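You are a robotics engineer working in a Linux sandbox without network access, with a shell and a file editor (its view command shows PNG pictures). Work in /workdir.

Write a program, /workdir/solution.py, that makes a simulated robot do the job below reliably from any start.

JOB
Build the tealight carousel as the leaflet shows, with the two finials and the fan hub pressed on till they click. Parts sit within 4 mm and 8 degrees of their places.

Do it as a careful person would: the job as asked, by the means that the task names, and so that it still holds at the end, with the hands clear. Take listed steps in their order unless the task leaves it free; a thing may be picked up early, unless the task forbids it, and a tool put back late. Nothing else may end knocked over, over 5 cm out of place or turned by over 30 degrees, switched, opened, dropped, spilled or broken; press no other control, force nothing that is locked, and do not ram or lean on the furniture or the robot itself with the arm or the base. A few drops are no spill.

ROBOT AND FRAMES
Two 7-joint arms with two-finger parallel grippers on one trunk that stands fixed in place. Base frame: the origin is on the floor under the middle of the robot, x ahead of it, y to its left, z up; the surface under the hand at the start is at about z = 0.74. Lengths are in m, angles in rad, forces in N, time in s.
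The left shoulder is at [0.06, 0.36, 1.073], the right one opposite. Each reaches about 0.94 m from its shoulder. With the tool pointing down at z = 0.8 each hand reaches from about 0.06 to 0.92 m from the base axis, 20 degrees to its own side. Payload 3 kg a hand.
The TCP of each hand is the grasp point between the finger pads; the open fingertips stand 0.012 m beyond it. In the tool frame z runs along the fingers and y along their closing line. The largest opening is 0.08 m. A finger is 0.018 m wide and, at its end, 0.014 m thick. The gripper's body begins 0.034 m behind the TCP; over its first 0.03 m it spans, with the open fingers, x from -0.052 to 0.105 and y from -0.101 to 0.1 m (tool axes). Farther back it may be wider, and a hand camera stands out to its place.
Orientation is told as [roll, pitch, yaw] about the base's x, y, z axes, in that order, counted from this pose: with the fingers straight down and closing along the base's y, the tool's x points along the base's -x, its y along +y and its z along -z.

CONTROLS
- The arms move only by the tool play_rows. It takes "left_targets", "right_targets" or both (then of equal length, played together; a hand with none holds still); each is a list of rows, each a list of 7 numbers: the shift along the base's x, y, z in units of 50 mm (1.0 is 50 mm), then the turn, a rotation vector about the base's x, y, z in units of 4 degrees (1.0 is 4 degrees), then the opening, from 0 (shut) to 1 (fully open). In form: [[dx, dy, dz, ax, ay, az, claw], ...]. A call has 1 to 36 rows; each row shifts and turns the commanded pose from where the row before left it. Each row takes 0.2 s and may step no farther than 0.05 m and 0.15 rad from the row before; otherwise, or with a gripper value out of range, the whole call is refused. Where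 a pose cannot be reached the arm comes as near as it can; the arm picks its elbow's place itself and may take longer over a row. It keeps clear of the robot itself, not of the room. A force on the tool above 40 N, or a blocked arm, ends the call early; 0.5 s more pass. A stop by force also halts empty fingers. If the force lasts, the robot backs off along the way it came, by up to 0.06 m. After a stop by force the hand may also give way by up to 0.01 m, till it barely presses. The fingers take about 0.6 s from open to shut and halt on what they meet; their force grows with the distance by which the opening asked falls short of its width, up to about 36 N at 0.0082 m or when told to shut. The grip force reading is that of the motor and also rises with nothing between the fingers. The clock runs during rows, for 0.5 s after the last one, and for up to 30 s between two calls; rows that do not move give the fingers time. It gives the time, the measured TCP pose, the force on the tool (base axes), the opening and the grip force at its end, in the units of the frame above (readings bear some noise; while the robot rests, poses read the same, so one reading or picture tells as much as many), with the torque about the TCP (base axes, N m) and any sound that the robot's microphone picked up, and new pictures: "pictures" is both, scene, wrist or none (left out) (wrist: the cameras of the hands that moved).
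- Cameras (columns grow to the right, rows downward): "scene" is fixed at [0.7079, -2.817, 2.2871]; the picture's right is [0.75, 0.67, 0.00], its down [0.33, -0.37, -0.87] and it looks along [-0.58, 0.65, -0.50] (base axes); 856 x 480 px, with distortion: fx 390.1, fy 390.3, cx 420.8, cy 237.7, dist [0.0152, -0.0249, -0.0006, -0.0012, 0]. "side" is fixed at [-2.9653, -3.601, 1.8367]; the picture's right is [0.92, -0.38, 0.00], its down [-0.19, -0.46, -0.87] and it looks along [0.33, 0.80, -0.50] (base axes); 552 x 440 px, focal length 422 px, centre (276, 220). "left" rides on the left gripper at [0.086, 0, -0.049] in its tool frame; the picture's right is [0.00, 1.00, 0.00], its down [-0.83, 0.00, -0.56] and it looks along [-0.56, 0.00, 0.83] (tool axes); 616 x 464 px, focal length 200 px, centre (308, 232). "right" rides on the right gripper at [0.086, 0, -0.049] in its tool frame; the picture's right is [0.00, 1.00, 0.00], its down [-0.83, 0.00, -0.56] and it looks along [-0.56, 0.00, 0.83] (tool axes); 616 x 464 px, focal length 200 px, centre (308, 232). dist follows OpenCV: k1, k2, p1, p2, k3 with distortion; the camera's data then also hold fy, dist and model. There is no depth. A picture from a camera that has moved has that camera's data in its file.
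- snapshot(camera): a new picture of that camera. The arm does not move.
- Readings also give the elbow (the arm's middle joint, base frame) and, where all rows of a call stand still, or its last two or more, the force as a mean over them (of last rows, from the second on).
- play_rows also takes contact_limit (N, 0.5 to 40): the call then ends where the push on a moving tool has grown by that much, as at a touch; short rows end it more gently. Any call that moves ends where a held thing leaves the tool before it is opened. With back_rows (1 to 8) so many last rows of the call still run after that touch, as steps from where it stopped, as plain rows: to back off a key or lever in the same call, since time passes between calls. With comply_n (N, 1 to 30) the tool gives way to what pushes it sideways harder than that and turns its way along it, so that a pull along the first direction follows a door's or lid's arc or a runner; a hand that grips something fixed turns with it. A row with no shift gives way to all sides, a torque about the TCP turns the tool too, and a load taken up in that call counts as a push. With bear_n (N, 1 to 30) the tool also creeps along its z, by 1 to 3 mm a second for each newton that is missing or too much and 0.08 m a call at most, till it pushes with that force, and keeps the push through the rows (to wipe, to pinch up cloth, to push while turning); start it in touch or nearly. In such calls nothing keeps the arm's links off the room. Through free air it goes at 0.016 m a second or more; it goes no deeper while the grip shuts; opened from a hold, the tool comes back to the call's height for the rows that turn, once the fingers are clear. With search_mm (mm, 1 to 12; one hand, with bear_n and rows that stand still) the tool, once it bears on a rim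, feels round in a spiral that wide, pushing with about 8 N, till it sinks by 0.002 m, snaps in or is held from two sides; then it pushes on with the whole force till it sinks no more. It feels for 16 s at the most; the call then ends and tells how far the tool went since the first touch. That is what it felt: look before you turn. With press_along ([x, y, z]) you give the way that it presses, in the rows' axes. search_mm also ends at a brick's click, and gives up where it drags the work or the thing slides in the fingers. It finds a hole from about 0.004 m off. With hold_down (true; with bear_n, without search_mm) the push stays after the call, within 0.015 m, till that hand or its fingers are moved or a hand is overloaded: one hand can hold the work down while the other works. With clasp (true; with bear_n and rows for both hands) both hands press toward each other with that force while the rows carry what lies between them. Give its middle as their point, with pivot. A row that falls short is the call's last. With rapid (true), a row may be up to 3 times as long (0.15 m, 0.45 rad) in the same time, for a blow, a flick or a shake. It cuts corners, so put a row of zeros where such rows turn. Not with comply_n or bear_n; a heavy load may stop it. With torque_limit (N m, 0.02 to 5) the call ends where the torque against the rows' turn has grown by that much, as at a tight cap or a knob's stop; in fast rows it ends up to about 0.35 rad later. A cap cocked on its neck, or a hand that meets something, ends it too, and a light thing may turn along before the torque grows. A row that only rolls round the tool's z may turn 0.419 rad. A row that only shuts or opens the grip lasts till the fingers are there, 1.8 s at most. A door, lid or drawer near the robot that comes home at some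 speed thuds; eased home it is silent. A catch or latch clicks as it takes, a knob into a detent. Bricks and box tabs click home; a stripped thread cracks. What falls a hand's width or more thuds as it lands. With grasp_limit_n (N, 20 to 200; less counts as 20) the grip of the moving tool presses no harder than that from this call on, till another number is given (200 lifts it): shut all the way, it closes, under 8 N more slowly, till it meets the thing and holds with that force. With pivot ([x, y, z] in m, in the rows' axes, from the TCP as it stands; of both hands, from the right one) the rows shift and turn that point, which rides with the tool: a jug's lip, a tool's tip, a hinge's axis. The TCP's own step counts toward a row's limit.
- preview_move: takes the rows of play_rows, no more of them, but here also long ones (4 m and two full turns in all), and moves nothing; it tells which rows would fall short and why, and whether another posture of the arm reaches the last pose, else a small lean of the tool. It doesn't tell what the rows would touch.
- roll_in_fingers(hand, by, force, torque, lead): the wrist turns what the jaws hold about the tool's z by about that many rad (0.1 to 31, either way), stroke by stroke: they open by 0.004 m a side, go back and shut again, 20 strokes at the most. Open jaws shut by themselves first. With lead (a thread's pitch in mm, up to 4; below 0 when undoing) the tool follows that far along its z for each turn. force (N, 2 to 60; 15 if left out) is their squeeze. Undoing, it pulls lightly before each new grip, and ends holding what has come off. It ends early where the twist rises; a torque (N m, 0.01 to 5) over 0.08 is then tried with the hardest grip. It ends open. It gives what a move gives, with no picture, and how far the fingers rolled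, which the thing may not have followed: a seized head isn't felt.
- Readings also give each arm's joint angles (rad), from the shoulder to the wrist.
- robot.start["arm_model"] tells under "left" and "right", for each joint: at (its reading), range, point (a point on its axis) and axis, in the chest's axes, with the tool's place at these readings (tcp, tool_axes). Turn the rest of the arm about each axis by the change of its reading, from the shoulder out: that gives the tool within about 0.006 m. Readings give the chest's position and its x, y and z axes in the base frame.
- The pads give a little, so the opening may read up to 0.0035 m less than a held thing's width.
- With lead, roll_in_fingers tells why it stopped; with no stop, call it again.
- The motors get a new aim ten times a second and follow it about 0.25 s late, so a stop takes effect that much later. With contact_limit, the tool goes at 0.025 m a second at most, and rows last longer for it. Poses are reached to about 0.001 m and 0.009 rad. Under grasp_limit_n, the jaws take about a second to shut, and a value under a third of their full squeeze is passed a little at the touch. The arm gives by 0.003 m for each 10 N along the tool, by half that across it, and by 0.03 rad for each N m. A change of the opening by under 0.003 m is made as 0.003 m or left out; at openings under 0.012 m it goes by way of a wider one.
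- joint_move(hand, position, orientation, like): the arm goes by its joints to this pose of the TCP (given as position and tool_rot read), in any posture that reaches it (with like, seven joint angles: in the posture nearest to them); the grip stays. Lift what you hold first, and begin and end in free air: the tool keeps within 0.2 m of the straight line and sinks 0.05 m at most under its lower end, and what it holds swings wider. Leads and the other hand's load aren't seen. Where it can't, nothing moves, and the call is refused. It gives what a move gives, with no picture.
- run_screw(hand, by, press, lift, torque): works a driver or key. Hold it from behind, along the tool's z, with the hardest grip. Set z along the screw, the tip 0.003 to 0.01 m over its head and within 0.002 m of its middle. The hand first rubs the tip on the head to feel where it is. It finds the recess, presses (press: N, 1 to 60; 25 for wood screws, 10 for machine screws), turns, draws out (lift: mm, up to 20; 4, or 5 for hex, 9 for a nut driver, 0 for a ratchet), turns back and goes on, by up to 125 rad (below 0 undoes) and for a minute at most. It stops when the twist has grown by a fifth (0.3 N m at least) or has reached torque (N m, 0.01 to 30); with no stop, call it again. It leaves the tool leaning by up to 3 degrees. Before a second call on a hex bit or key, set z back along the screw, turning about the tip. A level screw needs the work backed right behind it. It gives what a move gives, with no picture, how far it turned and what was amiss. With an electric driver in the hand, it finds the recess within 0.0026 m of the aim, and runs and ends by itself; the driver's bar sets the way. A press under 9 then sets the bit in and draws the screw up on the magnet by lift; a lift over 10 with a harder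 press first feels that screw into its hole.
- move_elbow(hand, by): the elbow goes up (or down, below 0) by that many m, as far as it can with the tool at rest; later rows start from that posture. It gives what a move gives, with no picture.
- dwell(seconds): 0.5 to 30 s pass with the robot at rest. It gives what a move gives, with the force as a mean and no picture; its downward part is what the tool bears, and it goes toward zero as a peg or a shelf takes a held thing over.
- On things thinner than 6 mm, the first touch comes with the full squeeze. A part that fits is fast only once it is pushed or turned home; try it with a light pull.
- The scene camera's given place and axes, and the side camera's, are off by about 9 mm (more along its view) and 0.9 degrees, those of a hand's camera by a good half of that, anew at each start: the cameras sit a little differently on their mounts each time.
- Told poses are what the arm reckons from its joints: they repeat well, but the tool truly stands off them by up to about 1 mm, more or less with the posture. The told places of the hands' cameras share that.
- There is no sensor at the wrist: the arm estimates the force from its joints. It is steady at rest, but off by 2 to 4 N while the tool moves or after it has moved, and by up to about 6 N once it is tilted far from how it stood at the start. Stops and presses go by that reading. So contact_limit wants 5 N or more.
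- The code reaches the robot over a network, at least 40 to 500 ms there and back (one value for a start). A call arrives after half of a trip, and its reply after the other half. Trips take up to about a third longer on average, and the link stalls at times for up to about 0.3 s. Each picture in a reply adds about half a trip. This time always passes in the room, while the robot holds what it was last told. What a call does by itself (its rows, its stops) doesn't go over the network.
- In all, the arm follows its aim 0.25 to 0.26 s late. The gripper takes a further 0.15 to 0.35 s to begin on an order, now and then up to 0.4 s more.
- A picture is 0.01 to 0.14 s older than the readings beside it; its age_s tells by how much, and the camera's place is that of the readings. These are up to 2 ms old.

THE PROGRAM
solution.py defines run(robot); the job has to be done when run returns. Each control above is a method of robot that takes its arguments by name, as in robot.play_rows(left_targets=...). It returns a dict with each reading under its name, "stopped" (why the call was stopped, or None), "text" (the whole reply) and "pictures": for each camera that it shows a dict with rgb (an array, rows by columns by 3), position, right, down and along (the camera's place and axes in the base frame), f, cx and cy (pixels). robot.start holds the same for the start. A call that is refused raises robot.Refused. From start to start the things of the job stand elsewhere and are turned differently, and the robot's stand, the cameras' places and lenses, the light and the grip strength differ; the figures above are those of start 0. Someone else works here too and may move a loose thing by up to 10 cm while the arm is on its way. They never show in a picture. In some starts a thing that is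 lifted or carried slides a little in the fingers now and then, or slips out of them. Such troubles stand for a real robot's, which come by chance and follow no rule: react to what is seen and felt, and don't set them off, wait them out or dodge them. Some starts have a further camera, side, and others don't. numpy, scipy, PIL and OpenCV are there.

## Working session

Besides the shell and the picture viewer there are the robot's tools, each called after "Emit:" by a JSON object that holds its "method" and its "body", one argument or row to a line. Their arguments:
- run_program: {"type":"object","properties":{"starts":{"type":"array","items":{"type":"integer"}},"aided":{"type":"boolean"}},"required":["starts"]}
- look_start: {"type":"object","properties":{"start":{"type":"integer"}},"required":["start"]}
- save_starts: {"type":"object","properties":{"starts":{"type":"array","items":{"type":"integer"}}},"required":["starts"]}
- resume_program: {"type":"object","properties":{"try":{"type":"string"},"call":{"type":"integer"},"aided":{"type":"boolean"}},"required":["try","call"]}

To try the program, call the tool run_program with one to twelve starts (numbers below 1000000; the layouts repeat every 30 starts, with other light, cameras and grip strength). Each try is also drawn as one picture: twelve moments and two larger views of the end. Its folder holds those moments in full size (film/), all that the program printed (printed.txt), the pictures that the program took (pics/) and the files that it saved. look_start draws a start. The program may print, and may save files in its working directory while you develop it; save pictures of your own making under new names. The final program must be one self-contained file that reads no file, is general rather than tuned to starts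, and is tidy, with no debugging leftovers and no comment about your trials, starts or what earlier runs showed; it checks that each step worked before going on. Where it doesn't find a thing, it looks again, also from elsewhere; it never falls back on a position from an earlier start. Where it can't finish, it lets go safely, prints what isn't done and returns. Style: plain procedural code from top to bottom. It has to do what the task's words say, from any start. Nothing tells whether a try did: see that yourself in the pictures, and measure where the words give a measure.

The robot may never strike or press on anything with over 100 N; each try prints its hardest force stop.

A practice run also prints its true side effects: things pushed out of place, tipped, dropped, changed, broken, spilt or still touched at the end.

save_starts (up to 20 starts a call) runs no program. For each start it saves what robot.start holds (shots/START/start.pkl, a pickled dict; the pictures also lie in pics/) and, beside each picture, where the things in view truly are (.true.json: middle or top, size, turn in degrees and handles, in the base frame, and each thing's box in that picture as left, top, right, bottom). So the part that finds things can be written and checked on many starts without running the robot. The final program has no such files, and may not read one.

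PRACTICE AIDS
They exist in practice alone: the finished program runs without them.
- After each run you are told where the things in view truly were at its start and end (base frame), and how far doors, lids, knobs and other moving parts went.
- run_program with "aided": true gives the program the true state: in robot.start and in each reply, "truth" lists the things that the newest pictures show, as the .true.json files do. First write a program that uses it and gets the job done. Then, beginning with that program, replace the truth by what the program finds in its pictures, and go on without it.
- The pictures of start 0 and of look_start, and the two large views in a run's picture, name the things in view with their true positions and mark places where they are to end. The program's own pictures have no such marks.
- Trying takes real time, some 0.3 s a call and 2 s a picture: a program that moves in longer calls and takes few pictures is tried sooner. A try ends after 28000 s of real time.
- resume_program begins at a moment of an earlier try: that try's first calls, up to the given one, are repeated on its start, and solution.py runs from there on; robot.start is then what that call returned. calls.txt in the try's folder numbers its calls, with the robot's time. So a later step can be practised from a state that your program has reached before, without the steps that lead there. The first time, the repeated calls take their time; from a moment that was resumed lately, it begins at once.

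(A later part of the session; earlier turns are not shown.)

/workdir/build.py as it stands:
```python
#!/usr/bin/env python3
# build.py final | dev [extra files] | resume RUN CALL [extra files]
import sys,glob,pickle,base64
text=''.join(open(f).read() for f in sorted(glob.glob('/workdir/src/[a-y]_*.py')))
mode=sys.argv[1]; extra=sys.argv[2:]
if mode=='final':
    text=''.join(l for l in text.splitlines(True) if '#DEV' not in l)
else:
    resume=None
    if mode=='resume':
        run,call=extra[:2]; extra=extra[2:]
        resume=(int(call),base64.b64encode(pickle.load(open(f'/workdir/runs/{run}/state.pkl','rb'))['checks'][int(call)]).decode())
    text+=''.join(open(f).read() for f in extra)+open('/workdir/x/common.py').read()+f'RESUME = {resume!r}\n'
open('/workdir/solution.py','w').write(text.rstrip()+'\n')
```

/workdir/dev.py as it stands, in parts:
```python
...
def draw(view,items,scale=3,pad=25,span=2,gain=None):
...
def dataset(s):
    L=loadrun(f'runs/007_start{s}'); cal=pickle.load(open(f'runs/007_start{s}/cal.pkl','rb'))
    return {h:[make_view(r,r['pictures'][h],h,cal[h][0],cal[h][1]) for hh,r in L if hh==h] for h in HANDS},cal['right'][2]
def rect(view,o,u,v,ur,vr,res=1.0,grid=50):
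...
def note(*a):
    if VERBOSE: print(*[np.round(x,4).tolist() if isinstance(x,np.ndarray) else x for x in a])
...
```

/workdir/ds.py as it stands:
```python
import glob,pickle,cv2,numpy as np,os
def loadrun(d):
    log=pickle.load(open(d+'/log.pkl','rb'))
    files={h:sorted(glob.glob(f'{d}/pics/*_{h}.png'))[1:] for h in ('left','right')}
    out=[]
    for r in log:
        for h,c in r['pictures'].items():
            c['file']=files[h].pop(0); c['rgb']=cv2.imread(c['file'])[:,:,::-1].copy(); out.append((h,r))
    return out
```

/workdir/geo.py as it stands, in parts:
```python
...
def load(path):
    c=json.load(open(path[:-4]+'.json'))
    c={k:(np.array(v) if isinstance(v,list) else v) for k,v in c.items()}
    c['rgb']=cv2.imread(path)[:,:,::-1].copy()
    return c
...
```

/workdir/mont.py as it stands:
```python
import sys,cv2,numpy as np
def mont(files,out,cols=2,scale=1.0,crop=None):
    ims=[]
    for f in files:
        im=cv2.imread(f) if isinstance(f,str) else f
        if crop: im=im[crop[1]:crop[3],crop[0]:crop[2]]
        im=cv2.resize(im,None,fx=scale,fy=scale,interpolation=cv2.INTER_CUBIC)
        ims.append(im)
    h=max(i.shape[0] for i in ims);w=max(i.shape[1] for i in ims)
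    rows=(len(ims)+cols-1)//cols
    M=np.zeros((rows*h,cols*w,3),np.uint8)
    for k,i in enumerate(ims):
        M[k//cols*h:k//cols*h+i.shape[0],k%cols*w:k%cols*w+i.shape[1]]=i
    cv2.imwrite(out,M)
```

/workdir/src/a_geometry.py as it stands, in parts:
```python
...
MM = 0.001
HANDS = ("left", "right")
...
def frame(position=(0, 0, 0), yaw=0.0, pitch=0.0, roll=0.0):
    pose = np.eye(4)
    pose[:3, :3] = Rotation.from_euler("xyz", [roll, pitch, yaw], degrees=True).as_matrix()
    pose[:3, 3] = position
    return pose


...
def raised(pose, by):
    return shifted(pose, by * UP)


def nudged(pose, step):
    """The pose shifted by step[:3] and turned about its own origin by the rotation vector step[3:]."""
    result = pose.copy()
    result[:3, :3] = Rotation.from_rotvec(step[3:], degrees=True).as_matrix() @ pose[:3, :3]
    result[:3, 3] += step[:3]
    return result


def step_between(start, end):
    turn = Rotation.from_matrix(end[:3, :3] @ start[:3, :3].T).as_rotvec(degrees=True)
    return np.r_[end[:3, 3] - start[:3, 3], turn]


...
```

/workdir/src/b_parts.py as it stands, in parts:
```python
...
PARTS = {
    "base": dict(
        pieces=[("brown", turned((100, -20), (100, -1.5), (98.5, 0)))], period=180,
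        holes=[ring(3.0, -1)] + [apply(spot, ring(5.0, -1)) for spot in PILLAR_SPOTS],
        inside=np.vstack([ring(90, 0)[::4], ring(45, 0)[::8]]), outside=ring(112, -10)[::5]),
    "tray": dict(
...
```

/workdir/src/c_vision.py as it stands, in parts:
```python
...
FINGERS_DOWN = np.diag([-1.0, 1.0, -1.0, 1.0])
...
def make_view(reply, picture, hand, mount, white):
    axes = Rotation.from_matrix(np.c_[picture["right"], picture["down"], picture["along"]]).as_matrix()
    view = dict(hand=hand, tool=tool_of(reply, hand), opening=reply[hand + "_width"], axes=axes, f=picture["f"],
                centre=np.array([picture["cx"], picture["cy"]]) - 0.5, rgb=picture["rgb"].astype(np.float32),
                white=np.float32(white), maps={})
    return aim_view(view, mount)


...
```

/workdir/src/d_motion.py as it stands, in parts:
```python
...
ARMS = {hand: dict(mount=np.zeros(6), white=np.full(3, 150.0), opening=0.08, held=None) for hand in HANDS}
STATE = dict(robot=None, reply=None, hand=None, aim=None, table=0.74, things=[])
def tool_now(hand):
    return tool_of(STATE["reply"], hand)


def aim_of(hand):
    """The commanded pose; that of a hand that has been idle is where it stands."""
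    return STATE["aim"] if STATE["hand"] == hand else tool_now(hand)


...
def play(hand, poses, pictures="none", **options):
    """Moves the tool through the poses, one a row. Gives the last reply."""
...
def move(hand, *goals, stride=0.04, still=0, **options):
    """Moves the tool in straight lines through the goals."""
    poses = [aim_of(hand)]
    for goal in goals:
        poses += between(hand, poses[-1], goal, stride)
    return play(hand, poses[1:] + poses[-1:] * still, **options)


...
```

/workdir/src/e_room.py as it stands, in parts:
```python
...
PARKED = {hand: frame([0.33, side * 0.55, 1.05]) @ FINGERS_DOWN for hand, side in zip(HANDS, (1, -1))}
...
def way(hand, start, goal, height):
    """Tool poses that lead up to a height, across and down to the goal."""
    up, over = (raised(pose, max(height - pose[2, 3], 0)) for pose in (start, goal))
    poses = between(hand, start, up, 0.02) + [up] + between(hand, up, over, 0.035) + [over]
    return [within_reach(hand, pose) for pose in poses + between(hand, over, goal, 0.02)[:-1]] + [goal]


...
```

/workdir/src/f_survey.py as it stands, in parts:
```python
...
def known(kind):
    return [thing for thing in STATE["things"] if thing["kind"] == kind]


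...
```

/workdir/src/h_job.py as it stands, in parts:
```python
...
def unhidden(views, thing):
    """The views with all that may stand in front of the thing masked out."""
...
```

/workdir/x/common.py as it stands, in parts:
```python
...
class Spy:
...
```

```bash
cd /workdir; grep -v "^  #" runs/011_start1/notes.txt | cut -c1-190 | head -130
```

```text
CHECKPOINT 64 tealight real 54
choose tealight 2.24 left [0.8204, 0.4365, 0.7612, -22.4489, 0.1445, -0.844] [0.6358, 0.1993, 0.7743, -59.0094, 0.0, 0.0]
locate tealight 2 0.79 [-0.7, 0.6, 1.7, 0.7, -0.5, -0.8] [0.8195, 0.4369, 0.7424]
inspect tealight 0.91 [0.2, 0.4, 1.2, 0.2, 1.5, 0.0]
locate base 2 0.94 [-0.1, 0.7, 0.8, 0.0, 0.0, 0.4] [0.694, 0.1528, 0.7606]
inspect tealight 0.92 [-0.3, -0.1, 0.1, 0.2, 0.0, 0.0]
locate base 3 0.88 [0.1, -0.1, 0.2, 0.0, 0.0, 0.1] [0.6941, 0.1527, 0.7608]
inserted [-0.0874, 0.9132, -0.8521]
locate tealight 1 0.59 [0.6, -0.4, -0.9, -0.0, -0.1, -0.8] [0.6358, 0.1999, 0.7531]
CHECKPOINT 91 tealight real 71
choose tealight 1.01 left [0.6723, 0.322, 0.7787, -41.6551, -0.7393, -0.4561] [0.6379, 0.103, 0.7753, -73.4692, 0.0, 0.0]
locate tealight 2 0.78 [-0.1, 1.1, 0.5, 0.8, 0.2, -0.3] [0.6722, 0.3227, 0.7587]
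inspect tealight 0.85 [-0.4, -0.3, -1.0, 0.2, -1.7, 0.0]
locate base 2 0.98 [-0.4, 0.6, -1.0, 0.0, 0.0, -0.4] [0.6937, 0.1533, 0.7598]
inspect tealight 0.76 [0.2, 0.1, -0.1, -0.2, 0.1, 0.0]
locate base 3 0.98 [-0.1, 0.0, 0.0, 0.0, 0.0, 0.0] [0.6936, 0.1533, 0.7599]
inserted [0.3906, -0.2108, 0.5038]
locate tealight 1 0.59 [0.8, 0.2, -1.1, -0.2, 0.1, -2.7] [0.6384, 0.1039, 0.7533]
CHECKPOINT 124 tealight real 88
choose tealight 1.62 left [0.4945, 0.3529, 0.7795, -42.2496, -0.5523, -0.8424] [0.7501, 0.2027, 0.7744, -43.8324, 0.0, 0.0]
locate tealight 2 0.85 [-0.2, 1.2, -0.4, 1.0, -0.2, -5.9] [0.4942, 0.3537, 0.7586]
inspect tealight 0.84 [-0.2, 0.2, -0.4, -0.4, -1.1, 0.0]
locate base 2 0.8 [-0.1, -1.0, 0.2, 0.0, 0.0, -0.2] [0.6935, 0.1523, 0.7601]
inspect tealight 0.71 [0.3, 0.5, 0.4, -0.9, 1.2, -0.0]
locate base 3 0.79 [-0.1, 0.1, 0.2, 0.0, 0.0, 0.1] [0.6934, 0.1524, 0.7602]
inserted [0.2107, -0.2352, -0.5096]
locate tealight 1 0.7 [-1.8, 1.2, 2.6, 0.0, 0.1, 0.8] [0.7485, 0.2026, 0.7563]
CHECKPOINT 157 tealight real 107
choose tealight inf
CHECKPOINT 157 turntable real 107
choose turntable 2.04 right [0.7193, -0.1648, 0.8745, 30.0, -8.0, 0.0] [0.6932, 0.152, 0.8767, 61.0121, -8.0, 0.0]
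locate turntable 2 0.93 [-0.1, -0.7, 0.4, 0.0, 0.0, 30.1] [0.7196, -0.1653, 0.7584]
inspect turntable 0.88 [0.6, -0.1, -0.1, -0.1, 0.3, -0.2]
locate base 2 0.97 [0.9, -0.6, -1.4, 0.0, 0.0, -0.2] [0.6943, 0.1519, 0.7588]
inspect turntable 0.9 [0.3, 0.1, -0.2, -0.1, 0.1, -0.1]
locate base 3 0.97 [-0.1, -0.1, -0.0, 0.0, 0.0, 0.0] [0.6942, 0.1518, 0.7588]
inserted [0.5197, 0.6716, 13.6725]
searched [1.0197, -2.2284, 0.7725] time: 338.1
left_position: [0.3286, 0.5497, 1.0476]
left_tool_rot: [-0.005, -0.002, 0.003]
left_ft_force: [0.4, 1.2, -0.3]
left_mean force: [0.57, 1.42, -0.37]
left_ft_torque: [-0.18, -0.06, 0.09]
left_width: 0.0505
left_grip_force: 0.1
left_joint angles: [-0.616, -0.677, -0.002, 2.759, 0.005, 1.061, -0.616]
left_elbow: [-0.049, 0.2831, 1.3711]
right_position: [0.6946, 0.149, 0.8758]
right_tool_rot: [0.0, -0.157, 1.063]
right_ft_force: [-0.1, 1.8, 6.4]
right_mean force: [0.53, 0.98, 7.04]
right_ft_torque: [0.31, 0.16, 0.06]
right_width: 0.0055
right_grip_force: 31.9
right_joint angles: [0.702, 1.049, -0.065, 0.97, 0.141, 0.983, -0.459]
right_elbow: [0.304, -0.1609, 1.1589]
right joints allow a turn about the tool's z of: [2.618, -3.491]
the right tool went since the first touch: [0.0003, -0.0026, -0.0011]
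chest position: [-0.0002, 0.0, 1.073]
chest axes: [[1.0, 0.0, 0.0002], [0.0, 1.0, 0.0], [-0.0002, 0.0, 1.0]]
locate turntable 1 0.85 [-1.6, 0.3, 1.0, -0.6, 0.1, 14.5] [0.694, 0.1512, 0.7606]
CHECKPOINT 192 tree real 141
choose tree 3.74 right [0.5543, -0.2655, 0.7692, 60.0, 15.0, -0.0] [0.6618, 0.1433, 0.7968, 165.8202, 15.0, 0.0]
locate tree 2 0.85 [-0.3, -0.1, 0.8, 0.0, 0.0, -2.1] [0.5528, -0.2677, 0.7484]
inspect tree 0.82 [-0.5, -0.1, -0.9, -0.5, -1.5, -0.1]
locate turntable 2 0.92 [0.3, 0.2, -0.3, 0.0, 0.0, 0.2] [0.6943, 0.1513, 0.7603]
inspect tree 0.67 [-0.2, 0.1, -0.3, -0.1, -0.7, -0.0]
locate turntable 3 0.88 [0.1, 0.1, -0.1, 0.0, 0.0, 0.0] [0.6944, 0.1515, 0.7602]
inserted [-0.4901, 0.6184, -1.3082]
locate tree 1 0.45 [-0.7, -0.3, -0.2, -0.1, -0.0, 1.6] [0.6635, 0.1432, 0.7732]
CHECKPOINT 225 tree real 166
choose tree 4.16 left [0.6008, -0.1536, 0.7791, -180.0, 15.0, 0.0] [0.7175, 0.1276, 0.7964, -73.8848, 15.0, -0.0]
locate tree 2 0.8 [0.4, 0.8, 0.7, 0.0, 0.0, -1.9] [0.6037, -0.1528, 0.7581]
inspect tree 0.82 [0.3, 0.0, -0.6, 0.2, 0.8, 0.1]
locate turntable 2 0.79 [-0.8, 1.3, -1.1, 0.0, 0.0, 1.5] [0.6937, 0.1528, 0.7592]
inspect tree 0.8 [-0.1, -0.1, 0.3, -0.1, -0.2, -0.0]
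locate turntable 3 0.74 [-0.1, 0.1, 0.7, 0.0, 0.0, -0.3] [0.6936, 0.1529, 0.7599]
inserted [-0.311, 1.2312, -0.5325]
locate tree 1 0.75 [0.6, -0.8, 0.1, -0.1, 0.2, 1.1] [0.7167, 0.1323, 0.774]
CHECKPOINT 261 tree real 198
choose tree 3.85 left [0.6008, -0.1011, 0.779, -165.0, 15.0, 0.0] [0.702, 0.1849, 0.7961, 47.3815, 15.0, 0.0]
locate tree 2 0.83 [0.5, 0.8, 1.0, 0.0, 0.0, -2.8] [0.6037, -0.0997, 0.7584]
inspect tree 0.73 [0.3, -0.0, -0.0, -0.0, 0.7, -0.0]
locate turntable 2 0.9 [-0.3, -0.9, 0.1, 0.0, 0.0, 0.4] [0.6932, 0.1519, 0.76]
inspect tree 0.76 [0.2, 0.1, -0.0, -0.1, 0.3, -0.0]
locate turntable 3 0.89 [-0.2, -0.1, 0.4, 0.0, 0.0, 0.1] [0.6931, 0.1518, 0.7604]
inserted [-0.102, -0.0173, -1.9425]
locate tree 1 0.73 [1.0, 0.5, 0.7, 0.1, 0.3, -1.0] [0.7006, 0.1825, 0.7737]
CHECKPOINT 295 pillar real 226
choose pillar 1.74 left [0.7492, -0.0067, 0.8478, -75.0, 0.0, 0.0] [0.6931, 0.2318, 0.8483, -59.1692, 0.0, 0.0]
locate pillar 2 0.88 [0.5, 0.9, -0.5, 0.0, 0.0, -2.6] [0.7497, -0.0058, 0.7578]
inspect pillar 0.93 [-0.3, 0.3, 0.6, -0.1, -0.2, -0.1]
locate base 2 0.94 [0.1, 0.2, 1.2, 0.0, 0.0, 0.4] [0.6943, 0.152, 0.76]
inspect pillar 0.97 [0.0, 0.0, 0.0, -0.0, -0.0, -0.1]
locate base 3 0.94 [0.1, 0.1, 0.1, 0.0, 0.0, 0.0] [0.6944, 0.152, 0.7601]
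inserted [0.5513, -0.0406, 12.0092]
searched [1.8513, -1.8406, -0.5908] time: 592.5
left_position: [0.6942, 0.2304, 0.8499]
left_tool_rot: [0.005, 0.009, -1.035]
left_ft_force: [1.5, 2.5, 3.7]
left_mean force: [0.05, 1.41, 6.01]
left_ft_torque: [-0.16, 0.09, 0.02]
left_width: 0.0165
left_grip_force: 32.2
left_joint angles: [0.028, 0.597, 0.19, 1.827, -0.173, 0.733, -0.723]
left_elbow: [0.3042, 0.338, 1.2889]
right_position: [0.3305, -0.5517, 1.049]
right_tool_rot: [0.001, 0.002, -0.002]
right_ft_force: [1.3, 1.0, 0.6]
right_mean force: [1.02, 1.35, 0.61]
right_ft_torque: [0.06, 0.06, 0.19]
right_width: 0.0353
right_grip_force: 0.1
right_joint angles: [-0.202, -0.719, -0.394, 2.742, -0.288, 1.1, -0.372]
right_elbow: [-0.094, -0.3612, 1.3608]
left joints allow a turn about the tool's z of: [3.316, -3.491]
the left tool went since the first touch: [0.0012, -0.0022, -0.0002]
chest position: [-0.0001, 0.0, 1.073]
chest axes: [[1.0, 0.0, 0.0001], [0.0, 1.0, 0.0], [-0.0001, 0.0, 1.0]]
locate pillar 1 0.94 [-2.7, 2.9, 0.8, -0.5, 0.2, -1.1] [0.6921, 0.2338, 0.7603]
CHECKPOINT 329 pillar real 256
choose pillar 2.36 left [0.7493, -0.0622, 0.8472, -60.0, -8.0, -0.0] [0.6958, 0.0724, 0.8496, -43.7467, -8.0, 0.0]
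locate pillar 2 0.94 [-0.2, 1.0, 0.4, 0.0, 0.0, 0.1] [0.7493, -0.0616, 0.7582]
inspect pillar 0.96 [-0.1, 0.2, 0.8, -0.2, -0.1, 0.0]
locate base 2 0.95 [-0.7, 0.1, -0.9, 0.0, 0.0, -0.5] [0.6937, 0.1521, 0.7592]
inspect pillar 0.95 [-0.3, -0.0, 0.5, -0.0, -0.3, 0.1]
locate base 3 0.96 [-0.0, 0.0, -0.1, 0.0, 0.0, 0.0] [0.6937, 0.1521, 0.7591]
inserted [0.3038, 0.1927, 12.164]
searched [2.2038, -0.9073, 0.264] time: 651.2
left_position: [0.6966, 0.0718, 0.8497]
```

```bash
cd /workdir; tail -32 runs/011_start1/notes.txt | cut -c1-260
```

```text
locate base 3 0.87 [-0.0, 0.0, 0.1, 0.0, 0.0, -1.8] [0.6943, 0.1519, 0.7594]
  #385 p l 3 {'contact_limit': 7} t=693.1 [0.6958, 0.1511, 0.903] [0.0, -0.5, -94.2] F [1.3, 1.7, -1.9] w 0.0232 31.7   
  #386 p l 2  t=694.2 [0.6949, 0.1518, 0.9029] [0.0, -0.5, -93.7] F [0.9, 0.4, -1.9] w 0.0232 31.8   
  #387 p l 2  t=695.2 [0.6936, 0.1512, 0.9038] [0.0, -0.5, -94.2] F [1.8, 0.4, -1.7] w 0.0232 32.0   
  #388 p l 2  t=696.3 [0.6935, 0.1512, 0.9024] [0.0, -0.5, -94.2] F [1.5, 0.4, -2.0] w 0.0232 31.9   
  #389 p l 2  t=697.4 [0.6949, 0.1516, 0.9028] [0.2, 0.0, -93.7] F [1.0, -0.3, -1.2] w 0.0232 31.9   
  #390 p l 21 {'contact_limit': 10} t=700.8 [0.6965, 0.152, 0.8855] [0.3, -0.2, -93.8] F [1.6, 1.9, -0.9] w 0.0232 32.0 stopped in row 14 (left hand): the force on the tool changed by as much as was asked; the commanded pose now lies on the row's line, as far 
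inserted [2.4312, 0.6025, 21.5398]
  #391 p l 10 {'bear_n': 12, 'search_mm': 3, 'press_along': [0, 0, -1]} t=718.1 [0.6984, 0.1511, 0.8853] [0.6, -0.3, -95.0] F [0.9, 1.7, 4.8] w 0.0232 32.5  {'the left tool went since the first touch': [0.0018, -0.0002, 0.0001]} 
searched [4.3312, -0.2975, 21.3398] time: 718.1
left_position: [0.6984, 0.1511, 0.8853]
left_tool_rot: [0.01, -0.005, -1.658]
left_ft_force: [0.9, 1.7, 4.8]
left_mean force: [1.1, 1.28, 6.09]
left_ft_torque: [-0.15, 0.17, -0.01]
left_width: 0.0232
left_grip_force: 32.5
left_joint angles: [0.047, 0.609, 0.304, 1.726, -0.23, 0.831, -1.203]
left_elbow: [0.3039, 0.324, 1.287]
right_position: [0.3301, -0.5519, 1.0495]
right_tool_rot: [0.001, 0.002, -0.002]
right_ft_force: [1.0, 0.5, -1.1]
right_mean force: [0.75, 0.75, -0.77]
right_ft_torque: [-0.05, -0.03, 0.06]
right_width: 0.0353
right_grip_force: 0.1
right_joint angles: [-0.204, -0.721, -0.394, 2.742, -0.288, 1.101, -0.372]
right_elbow: [-0.0949, -0.3598, 1.361]
left joints allow a turn about the tool's z of: [2.793, -3.84]
the left tool went since the first touch: [0.0018, -0.0002, 0.0001]
chest position: [-0.0001, 0.0, 1.073]
chest axes: [[1.0, 0.0, 0.0002], [0.0, 1.0, 0.0], [-0.0002, 0.0, 1.0]]
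```

```bash
cd /workdir; cat > nv.py <<'E'
#!/usr/bin/env python3
# nv.py RUN from to : notes between calls, compact
import sys,re
run,a,b=sys.argv[1],int(sys.argv[2]),int(sys.argv[3]); n=0
for l in open(f'/workdir/runs/{run}/notes.txt'):
    m=re.match(r'  #(\d+)',l)
    if m: n=int(m.group(1))
    if a<=n<=b and not re.match(r'(left|right|chest|the )',l):
        l=re.sub(r'stopped in row (\d+) \(\w+ hand\): the force on the tool changed.*',r'STOP\1',l.rstrip())
        print(l.replace(', ',' ').replace("'",'')[:200])
E
chmod +x nv.py; ./nv.py 011_start1 176 191; ./nv.py 011_start1 316 328; ./nv.py 011_start1 362 385; grep -A3 -E "^inserted" runs/011_start10/notes.txt | grep -E "^(inserted|searched)" | cut -c1-60
```

```text
  #176 p r 23  t=304.8 [0.669 0.194 0.9328] [-0.2 -8.2 61.0] F [0.4 -0.7 -0.3] w 0.0055 32.2
  #177 p r 2  t=305.8 [0.6689 0.1938 0.9326] [-0.2 -8.1 61.0] F [0.3 -0.5 -1.0] w 0.0055 32.1   PIC42
  #179 p r 6  t=308.0 [0.6934 0.1522 0.9215] [-0.2 -8.2 61.0] F [0.8 -0.1 -0.3] w 0.0055 32.0
  #180 p r 2  t=309.1 [0.6934 0.1521 0.921] [-0.2 -8.1 61.0] F [0.7 -0.2 -0.7] w 0.0055 32.0   PIC43
inspect turntable 0.88 [0.6 -0.1 -0.1 -0.1 0.3 -0.2]
locate base 2 0.97 [0.9 -0.6 -1.4 0.0 0.0 -0.2] [0.6943 0.1519 0.7588]
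  #181 p r 6  t=311.2 [0.6943 0.1517 0.8979] [-0.1 -8.6 60.5] F [0.2 0.2 -0.8] w 0.0055 32.2
  #182 p r 2  t=312.3 [0.6941 0.1516 0.8977] [-0.1 -8.5 60.5] F [0.2 0.2 -1.2] w 0.0055 32.7   PIC44
inspect turntable 0.9 [0.3 0.1 -0.2 -0.1 0.1 -0.1]
locate base 3 0.97 [-0.1 -0.1 -0.0 0.0 0.0 0.0] [0.6942 0.1518 0.7588]
  #183 p r 3 {contact_limit: 7} t=313.8 [0.6941 0.1513 0.8924] [-0.1 -8.5 60.5] F [0.3 0.5 -0.7] w 0.0055 32.0
  #184 p r 2  t=314.8 [0.6941 0.1513 0.8925] [-0.1 -8.5 60.5] F [0.3 0.5 -0.7] w 0.0055 31.8
  #185 p r 2  t=315.9 [0.6934 0.1512 0.8909] [-0.1 -8.0 60.5] F [0.1 0.6 -0.8] w 0.0055 31.5
  #186 p r 2  t=317.0 [0.6934 0.151 0.8921] [-0.1 -8.5 60.0] F [0.5 0.5 -0.6] w 0.0055 32.4
  #187 p r 2  t=318.1 [0.6935 0.151 0.8918] [-0.1 -8.5 60.5] F [0.9 0.6 -0.8] w 0.0055 32.0
  #188 p r 10 {contact_limit: 10} t=320.2 [0.6941 0.1519 0.8887] [-0.1 -8.5 60.5] F [1.3 0.7 -0.7] w 0.0055 32.3 STOP7
inserted [0.5197 0.6716 13.6725]
  #189 p r 10 {bear_n: 12 search_mm: 3 press_along: [0 0 -1]} t=338.1 [0.6946 0.149 0.8758] [0.0 -9.0 60.9] F [-0.1 1.8 6.4] w 0.0055 31.9  {the right tool went since the first touch: [0.0003 -0.0026 
searched [1.0197 -2.2284 0.7725] time: 338.1
  #190 p r 2  t=339.9 [0.6946 0.1491 0.8758] [0.2 -9.0 60.8] F [1.0 0.7 0.3] w 0.0175 0.0
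  #191 p r 6  t=341.8 [0.6949 0.1474 0.9002] [-0.2 -8.3 60.5] F [0.6 -0.1 -1.3] w 0.0175 0.1
  #316 p l 6  t=562.3 [0.6926 0.2331 0.8901] [0.2 0.2 -59.5] F [0.6 2.5 -0.8] w 0.0167 32.4
  #317 p l 2  t=563.4 [0.6926 0.233 0.89] [0.2 0.2 -59.5] F [0.6 2.4 -0.8] w 0.0167 32.5   PIC67
inspect pillar 0.93 [-0.3 0.3 0.6 -0.1 -0.2 -0.1]
locate base 2 0.94 [0.1 0.2 1.2 0.0 0.0 0.4] [0.6943 0.152 0.76]
  #318 p l 6  t=565.5 [0.6916 0.2328 0.8695] [-0.1 0.6 -59.0] F [0.5 1.3 -0.4] w 0.0167 31.9
  #319 p l 2  t=566.5 [0.6919 0.2332 0.87] [-0.1 0.6 -59.0] F [0.6 1.6 -0.7] w 0.0167 32.4   PIC68
inspect pillar 0.97 [0.0 0.0 0.0 -0.0 -0.0 -0.1]
locate base 3 0.94 [0.1 0.1 0.1 0.0 0.0 0.0] [0.6944 0.152 0.7601]
  #320 p l 3 {contact_limit: 7} t=568.0 [0.6916 0.233 0.865] [-0.1 0.6 -59.0] F [0.0 2.1 -0.9] w 0.0167 32.1
  #321 p l 2  t=569.1 [0.6925 0.2327 0.8666] [0.2 0.2 -59.0] F [0.5 1.6 -1.5] w 0.0167 31.8
  #322 p l 2  t=570.2 [0.6921 0.2318 0.8678] [-0.5 0.3 -59.0] F [0.5 1.5 -1.3] w 0.0167 32.1
  #323 p l 2  t=571.2 [0.6925 0.2327 0.8677] [0.0 0.2 -58.6] F [-0.5 0.6 -0.7] w 0.0167 32.0
  #324 p l 2  t=572.3 [0.6925 0.2327 0.8676] [0.0 0.2 -58.6] F [-0.4 0.7 -0.7] w 0.0167 31.8
  #325 p l 11 {contact_limit: 10} t=574.4 [0.6929 0.2322 0.8625] [0.0 0.2 -59.1] F [0.9 1.3 -1.4] w 0.0167 32.3 STOP7
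inserted [0.5513 -0.0406 12.0092]
  #326 p l 10 {bear_n: 12 search_mm: 3 press_along: [0 0 -1]} t=592.5 [0.6942 0.2304 0.8499] [0.3 0.5 -59.3] F [1.5 2.5 3.7] w 0.0165 32.2  {the left tool went since the first touch: [0.0012 -0.0022 -
searched [1.8513 -1.8406 -0.5908] time: 592.5
  #327 p l 2  t=594.4 [0.694 0.2303 0.85] [0.2 0.5 -59.3] F [1.0 0.7 -2.1] w 0.0305 0.0
  #328 p l 6  t=596.3 [0.6929 0.2296 0.8761] [0.0 0.2 -59.0] F [0.4 1.3 -1.7] w 0.0305 0.0
  #364 p l 21  t=662.0 [0.7084 0.4027 0.8371] [0.3 -0.1 0.0] F [0.5 0.8 -0.5] w 0.0336 0.0
  #365 p l 2  t=663.0 [0.7083 0.4027 0.837] [0.3 -0.2 0.0] F [0.7 0.9 -0.9] w 0.0336 0.2   PIC76
  #367 p l 7  t=665.5 [0.6384 0.3822 0.8269] [0.3 -0.2 0.0] F [1.3 1.2 -1.5] w 0.0336 0.1
  #368 p l 2  t=666.5 [0.6385 0.3823 0.827] [0.3 -0.2 0.0] F [1.3 1.2 -1.6] w 0.0336 0.1   PIC77
locate beam 2 0.69 [-1.5 0.7 0.9 0.0 0.0 0.3] [0.6361 0.383 0.7671]
  #369 p l 5  t=668.4 [0.637 0.383 0.8083] [0.3 -0.2 0.0] F [1.5 0.7 -1.5] w 0.0336 0.1
  #370 p l 9 {contact_limit: 7} t=670.9 [0.6372 0.383 0.778] [0.3 -0.2 0.0] F [1.5 0.9 -1.0] w 0.0336 0.1
  #371 p l 2  t=671.9 [0.6363 0.3833 0.7768] [-0.1 0.0 0.5] F [1.5 1.2 -0.5] w 0.0336 0.1
  #372 p l 2  t=673.0 [0.6364 0.3835 0.778] [-0.1 0.0 0.5] F [1.3 0.9 -0.7] w 0.0336 0.0
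  #373 p l 2  t=674.1 [0.6359 0.3824 0.7779] [-0.1 0.1 0.5] F [1.3 1.0 -0.9] w 0.0336 0.1
  #374 p l 2  t=675.2 [0.6363 0.3834 0.7772] [0.4 -0.2 0.5] F [1.0 2.0 -0.8] w 0.0336 0.0
  #375 p l 2  t=676.6 [0.6363 0.3834 0.777] [0.3 -0.2 0.5] F [0.9 2.1 -0.8] w 0.0234 31.8
  #376 p l 6  t=678.5 [0.6363 0.3835 0.7995] [0.4 -0.2 0.5] F [0.4 0.7 -3.3] w 0.0234 31.9
  #378 p l 22  t=684.1 [0.7306 0.1027 0.9369] [0.3 0.0 -89.3] F [0.5 2.1 -1.7] w 0.0232 32.5
  #379 p l 2  t=685.2 [0.7305 0.1029 0.9367] [0.3 0.0 -89.5] F [0.8 2.0 -2.0] w 0.0232 32.3   PIC78
  #381 p l 6  t=687.4 [0.695 0.1518 0.9313] [0.3 0.0 -89.5] F [1.5 0.2 -2.4] w 0.0232 31.3
  #382 p l 2  t=688.5 [0.6952 0.1518 0.9315] [0.3 0.0 -89.5] F [1.8 0.3 -2.3] w 0.0232 31.3   PIC79
inspect beam 0.61 [0.2 0.1 -2.3 0.0 -0.2 -0.1]
locate base 2 0.86 [0.6 -0.3 0.2 0.0 0.0 -2.8] [0.6943 0.1519 0.7593]
  #383 p l 6  t=690.6 [0.6959 0.1516 0.9079] [0.3 0.0 -92.1] F [0.4 1.3 -1.7] w 0.0232 32.1
  #384 p l 2  t=691.6 [0.696 0.1514 0.9074] [0.3 0.0 -92.1] F [0.6 1.3 -2.2] w 0.0232 32.0   PIC80
inspect beam 0.6 [0.1 0.0 0.7 0.0 0.6 -0.1]
locate base 3 0.87 [-0.0 0.0 0.1 0.0 0.0 -1.8] [0.6943 0.1519 0.7594]
  #385 p l 3 {contact_limit: 7} t=693.1 [0.6958 0.1511 0.903] [0.0 -0.5 -94.2] F [1.3 1.7 -1.9] w 0.0232 31.7
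inserted [-0.1754, -0.8265, -0.3541]
inserted [-0.5134, 0.0877, 0.6076]
inserted [0.3008, 0.0254, -0.6832]
inserted [0.2815, 0.782, 1.3625]
searched [2.1815, 0.682, 0.0625] time: 340.0
inserted [-0.2775, 0.449, -1.8586]
inserted [-0.3662, -0.1847, -1.1838]
inserted [-0.4894, 0.513, -1.2901]
inserted [0.2745, 0.6283, 12.9807]
searched [1.2745, 0.7283, -0.8193] time: 575.2
inserted [-0.5506, 1.1278, 13.2979]
searched [0.9494, -2.1722, 0.2979] time: 646.5
inserted [0.6447, 0.7806, 15.3395]
searched [1.9447, -0.0194, 14.4395] time: 721.0
```

```bash
cd /workdir; cat > t10.py <<'E'
import pickle,numpy as np,sys
np.set_printoptions(precision=3,suppress=True,linewidth=170)
L=pickle.load(open('runs/011_start1/log.pkl','rb'))
for a,b,h in ((181,189,'right'),(318,326,'left'),(369,376,'left'),(383,391,'left')):
    p=None
    for k in range(a,b):
        r=L[k-1]
        if h+'_position' not in r: continue
        q=np.array(r[h+'_joint angles'])
        if p is not None: print(k,np.round((q-p)*1000).astype(int),np.array(r[h+'_position'])*1000,np.array(r[h+'_tool_rot'])*1000)
        p=q
    print()
E
python3 t10.py
```

```text
182 [0 0 0 0 0 0 0] [694.1 151.6 897.7] [  -2. -149. 1056.]
183 [ 0  7  0  1  0 -7  0] [694.1 151.3 892.4] [  -2. -149. 1056.]
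184 [ 0  0  0 -1  0  0  0] [694.1 151.3 892.5] [  -2. -149. 1056.]
185 [ 2  5 -1 -7 -4 10  2] [693.4 151.2 890.9] [  -2. -140. 1056.]
186 [  0 -10   0  19   4 -15   5] [693.4 151.  892.1] [  -2. -148. 1047.]
187 [-2  0  3 -2  0  0 -9] [693.5 151.  891.8] [  -2. -148. 1056.]
188 [ -2  14   2 -14  -2   3   2] [694.1 151.9 888.7] [  -2. -148. 1056.]

319 [ 0 -2  0  0  2  0 -2] [691.9 233.2 870. ] [   -2.    11. -1030.]
320 [ 2  9 -1 -2 -4 -8  2] [691.6 233.  865. ] [   -2.    11. -1030.]
321 [-2 -4  1  5  2 -9 -2] [692.5 232.7 866.6] [    3.     3. -1030.]
322 [-3  2  6 -8  9 17 -5] [692.1 231.8 867.8] [   -9.     5. -1030.]
323 [  1  -2  -6   5  -5 -10   9] [692.5 232.7 867.7] [    0.     3. -1023.]
324 [0 0 0 0 0 0 0] [692.5 232.7 867.6] [    0.     3. -1023.]
325 [ 2 11  0 -2 -4 -9 -5] [692.9 232.2 862.5] [    0.     3. -1031.]

370 [  0  72   1 -17   2 -52   0] [637.2 383.  778. ] [ 5. -3.  0.]
371 [-9  1  6 -2 10  1 -3] [636.3 383.3 776.8] [-2.  0.  9.]
372 [ 0 -1  0  2  0  2  0] [636.4 383.5 778. ] [-2.  0.  9.]
373 [ 2 -2  0  1  0  0  1] [635.9 382.4 777.9] [-2.  2.  9.]
374 [ 7  2 -7  0 -8 -7  9] [636.3 383.4 777.2] [ 7. -4.  9.]
375 [0 1 0 0 0 0 0] [636.3 383.4 777. ] [ 5. -3.  9.]

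384 [0 0 0 0 0 0 0] [696.  151.4 907.4] [    5.     0. -1608.]
385 [ -8  11   9   0   2  -5 -41] [695.8 151.1 903. ] [    0.    -9. -1644.]
386 [ 0 -4 -2  5  1 -3  9] [694.9 151.8 902.9] [    0.    -9. -1635.]
387 [-2 -3  3  6 -1  0 -7] [693.6 151.2 903.8] [    0.    -9. -1644.]
388 [ 2  1 -1  0  0 -2  0] [693.5 151.2 902.4] [    0.    -9. -1644.]
389 [ 5  2 -6 -6 -7  2 14] [694.9 151.6 902.8] [    3.     0. -1635.]
390 [  3  30  -7   0  -9 -32   2] [696.5 152.  885.5] [    5.    -3. -1637.]
```

```bash
cd /workdir; cat > x/e4.py <<'E'


def run(robot):
    robot = Spy(robot)
    STATE.update(robot=robot, reply=robot.start)
    hand = "left"
    play("right", way("right", tool_now("right"), PARKED["right"], 1.05))
    U = np.array([MM, MM, MM, 1, 1, 1])
    for pos, yaw, pitch in (([0.69, 0.23, 0.93], -59, 0), ([0.45, 0.1, 0.93], 30, 15), ([0.62, -0.05, 0.93], -120, -8)):
        goal = frame(pos, yaw, pitch) @ FINGERS_DOWN
        move(hand, raised(goal, 0.03))
        note("E arrive", (step_between(raised(goal, 0.03), tool_now(hand)) / U).round(2))
        for variant in range(3):
            bias = np.zeros(6)
            for k in range(3):
                aim = nudged(goal, bias)
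                away = [nudged(aim, np.array([0, 0, 0.008, 0, 0, 2.0])), nudged(aim, np.array([0, 0, 0.008, 0, 0, 0.0])), nudged(aim, np.array([0, 0, 0.016, 0, 0, 2.0]))][variant]
                play(hand, [away, away] + ([raised(aim, 0.008)] if variant == 2 else []) + [aim, aim])
                e = step_between(goal, tool_now(hand))
                note("E v%d k%d" % (variant, k), (e / U).round(2))
                bias -= e
            for d in (0.006, 0.012, 0.024):
                cur = aim_of(hand)
                move(hand, raised(aim, -d), stride=0.00301, contact_limit=10)
                note("E    down", d, (step_between(raised(goal, -d), tool_now(hand)) / U).round(2))
E
./build.py dev x/e4.py
```

```text
(no output)
```

Emit:
{"method": "run_program", "body": {
  "starts": [1]
}}

```text
start 1: the program ran to its end; ended at 90 s after 58 calls; force stops 0; side effects: none; picture: runs/012_start1/film.png
truly, at the start (base frame, m): carousel base middle [0.694, 0.152, 0.75], turned -89.0 degrees; carousel turntable middle [0.72, -0.165, 0.817], turned -90.0 degrees; green wooden tree middle [0.603, -0.1, 0.778], turned -90.0 degrees; green wooden tree middle [0.603, -0.153, 0.778], turned -90.0 degrees; green wooden tree middle [0.553, -0.267, 0.768], turned -49.0 degrees; turned pillar middle [0.75, -0.007, 0.808], turned -90.0 degrees; turned pillar middle [0.75, -0.063, 0.808], turned -90.0 degrees; cross beam middle [0.638, 0.383, 0.772], turned 0.0 degrees; fan vane middle [0.518, 0.479, 0.775], turned 90.0 degrees; fan vane middle [0.566, 0.479, 0.775], turned 90.0 degrees; fan vane middle [0.614, 0.479, 0.775], turned 90.0 degrees; fan vane middle [0.662, 0.479, 0.775], turned 90.0 degrees; fan vane middle [0.71, 0.479, 0.775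], turned 90.0 degrees; fan vane middle [0.758, 0.479, 0.775], turned 90.0 degrees; cream tealight middle [0.495, 0.353, 0.766], turned -175.0 degrees; cream tealight middle [0.607, 0.275, 0.759], turned 0.0 degrees
truly, at the end (base frame, m): carousel base middle [0.694, 0.152, 0.75], turned -89.0 degrees; carousel turntable middle [0.72, -0.165, 0.817], turned -90.0 degrees; green wooden tree middle [0.603, -0.1, 0.778], turned -90.0 degrees; green wooden tree middle [0.603, -0.153, 0.778], turned -90.0 degrees; green wooden tree middle [0.553, -0.267, 0.768], turned -49.0 degrees; turned pillar middle [0.75, -0.007, 0.808], turned -90.0 degrees; turned pillar middle [0.75, -0.063, 0.808], turned -90.0 degrees; cross beam middle [0.638, 0.383, 0.772], turned 0.0 degrees; fan vane middle [0.518, 0.479, 0.775], turned 90.0 degrees; fan vane middle [0.566, 0.479, 0.775], turned 90.0 degrees; fan vane middle [0.614, 0.479, 0.775], turned 90.0 degrees; fan vane middle [0.662, 0.479, 0.775], turned 90.0 degrees; fan vane middle [0.71, 0.479, 0.775], turned 90.0 degrees; fan vane middle [0.758, 0.479, 0.775], turned 90.0 degrees; cream tealight middle [0.495, 0.353, 0.766], turned -175.0 degrees; cream tealight middle [0.607, 0.275, 0.759], turned 0.0 degrees
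```

```bash
cd /workdir; grep "^E" runs/012_start1/notes.txt
```

```text
E arrive [0.2, -0.2, -0.3, -0.19, 0.09, -0.19]
E v0 k0 [-0.7, -0.2, -0.3, -0.26, -0.02, -0.01]
E v0 k1 [0.5, 0.3, 0.2, 0.36, -0.05, 0.1]
E v0 k2 [0.2, -0.3, 0.2, -0.06, 0.1, -0.19]
E    down 0.006 [0.5, -0.4, 0.0, -0.06, 0.1, -0.19]
E    down 0.012 [0.5, -0.2, -0.5, 0.04, 0.16, -0.19]
E    down 0.024 [0.7, -0.3, 0.4, -0.06, 0.1, -0.19]
E v1 k0 [-0.2, 0.0, 0.2, -0.06, 0.1, -0.13]
E v1 k1 [0.0, 0.0, -0.2, 0.0, 0.0, 0.33]
E v1 k2 [0.3, -0.2, 0.1, 0.0, 0.0, -0.19]
E    down 0.006 [0.3, 0.0, 0.4, 0.0, 0.0, -0.19]
E    down 0.012 [0.1, -0.3, 0.1, 0.0, 0.0, -0.19]
E    down 0.024 [-0.2, -0.1, 0.1, 0.0, 0.0, -0.19]
E v2 k0 [-0.3, -0.2, 0.0, -0.1, -0.06, 0.1]
E v2 k1 [0.0, 0.2, 0.0, -0.1, -0.06, -0.01]
E v2 k2 [0.2, 0.1, 0.4, 0.36, -0.05, -0.02]
E    down 0.006 [0.2, 0.2, 0.2, 0.36, -0.05, -0.02]
E    down 0.012 [0.3, 0.1, 0.3, 0.36, -0.05, -0.02]
E    down 0.024 [-0.1, 0.4, -0.4, 0.33, 0.0, 0.1]
E arrive [0.0, 0.4, 0.5, -0.1, -0.05, -0.06]
E v0 k0 [-0.4, 0.0, 0.7, -0.06, 0.11, -0.03]
E v0 k1 [-0.1, 0.0, -0.2, -0.06, 0.11, -0.09]
E v0 k2 [0.2, 0.0, 0.4, 0.15, -0.03, 0.05]
E    down 0.006 [0.4, 0.0, 0.5, 0.15, -0.03, 0.05]
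E    down 0.012 [0.2, 0.2, 0.0, 0.09, 0.07, 0.17]
E    down 0.024 [0.4, 0.2, 0.2, 0.09, 0.07, 0.17]
E v1 k0 [-0.5, 0.6, 1.2, 0.15, -0.03, 0.17]
E v1 k1 [0.6, -0.4, -0.4, -0.19, 0.1, -0.29]
E v1 k2 [-0.3, -0.2, 0.1, 0.05, -0.09, 0.19]
E    down 0.006 [-0.3, 0.1, -0.4, 0.15, -0.03, 0.17]
E    down 0.012 [-0.1, 0.0, -0.2, 0.15, -0.03, 0.17]
E    down 0.024 [0.1, 0.2, 0.1, 0.15, -0.03, 0.17]
E v2 k0 [-0.3, -0.1, 0.9, -0.24, 0.08, -0.05]
E v2 k1 [-0.1, 0.1, -0.2, 0.29, 0.05, -0.11]
E v2 k2 [0.3, 0.1, 0.0, -0.16, 0.05, 0.11]
E    down 0.006 [0.3, 0.2, -0.3, -0.16, 0.05, 0.11]
E    down 0.012 [0.3, 0.3, -0.1, -0.16, 0.05, 0.11]
E    down 0.024 [0.3, -0.1, -0.3, -0.16, 0.05, 0.11]
E arrive [-0.1, 0.0, 0.6, -0.02, 0.01, -0.03]
E v0 k0 [-0.5, 0.8, 0.8, -0.12, -0.06, 0.1]
E v0 k1 [0.4, -0.5, 0.3, -0.12, -0.06, 0.21]
E v0 k2 [0.0, -0.2, 0.3, 0.47, 0.06, -0.25]
E    down 0.006 [-0.1, -0.3, -0.4, 0.47, 0.06, -0.25]
E    down 0.012 [-0.6, -0.2, 0.1, 0.47, 0.06, -0.25]
E    down 0.024 [-0.6, 0.1, 0.0, 0.47, 0.06, -0.25]
E v1 k0 [-0.6, 0.7, 1.3, -0.1, -0.14, -0.18]
E v1 k1 [0.1, -0.7, 0.1, 0.07, 0.29, 0.27]
E v1 k2 [-0.5, 0.8, -0.4, -0.13, -0.19, -0.17]
E    down 0.006 [-0.3, 0.8, -0.1, -0.13, -0.19, -0.17]
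E    down 0.012 [-0.2, 1.0, -0.5, -0.13, -0.19, -0.17]
E    down 0.024 [0.0, 0.9, -0.7, -0.13, -0.19, -0.17]
E v2 k0 [-0.2, 0.8, 1.4, -0.13, -0.19, 0.23]
E v2 k1 [-0.4, -0.6, -0.2, 0.12, 0.26, -0.13]
E v2 k2 [0.1, 0.3, -0.2, 0.03, -0.02, -0.09]
E    down 0.006 [0.3, 0.3, -0.1, 0.03, -0.02, -0.09]
E    down 0.012 [-0.1, 0.6, -0.5, 0.03, -0.02, -0.09]
E    down 0.024 [0.2, 0.4, -0.5, 0.03, -0.02, -0.09]
```

```bash
cd /workdir; cat > rv.py <<'E'
#!/usr/bin/env python3
# rv.py RUN [kind[:tag] | a-b] [size] [cols]: overlays of the fits
from dev import *
def load(run):
    st=pickle.load(open(f'runs/{run}/state.pkl','rb')); log=pickle.load(open(f'runs/{run}/log.pkl','rb'))
    rs=[r for r in log if r['pictures']]
    for h in HANDS:
        files=sorted(glob.glob(f'runs/{run}/pics/*_{h}.png'),key=lambda f:int(f.split('/')[-1].split('_')[0]))
        mine=[r for r in rs if h in r['pictures']]
        for r,f in zip(mine,files[len(files)-len(mine):]): r['pictures'][h]['file']=f
    return st,rs
def view_of(rs,k,arms):
    r=rs[k]; h=list(r['pictures'])[0]; p=r['pictures'][h]
    p['rgb']=cv2.imread(p['file'])[:,:,::-1].copy()
    v=make_view(r,p,h,arms[h]['mount'],arms[h]['white']); v['index']=k
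    return v
def setup(sh,rs):
    import copy
    th,arms=copy.deepcopy(sh['state']); STATE['things']=th; ARMS.update(arms); STATE['table']=known('base')[0]['pose'][2,3]-.02
    return [view_of(rs,k,arms) for k in sh['views']],(th[sh['thing'][0]] if sh['thing'] else None)
if __name__=='__main__':
    run=sys.argv[1]; sel=sys.argv[2]; size=int(sys.argv[3]) if len(sys.argv)>3 else 400; cols=int(sys.argv[4]) if len(sys.argv)>4 else 4
    st,rs=load(run); ims=[]
    for i,sh in enumerate(st['shots']):
        if sel[0].isdigit():
            a,b=map(int,sel.split('-'))
            if not a<=sh['call']<=b: continue
        elif sh['kind']!=sel.split(':')[0] or (':' in sel and sh['tag']!=sel.split(':')[1]): continue
        views,thing=setup(sh,rs)
        if sh['tag']=='locate': views=unhidden(views,thing)
        for v in views:
            try: im=draw(v,[(PARTS[sh['kind']],sh['pose'])],size,15)
            except Exception as e: continue
            cv2.putText(im,f"{i} #{sh['call']} {sh['tag']} v{v['index']} {sh['good']:.2f}",(3,14),0,0.5,(0,255,0),1); ims.append(im)
    mont(ims[:24],'v/r.png',cols)
E
python3 rv.py 011_start1 beam 640 2
```

```text
(no output)
```

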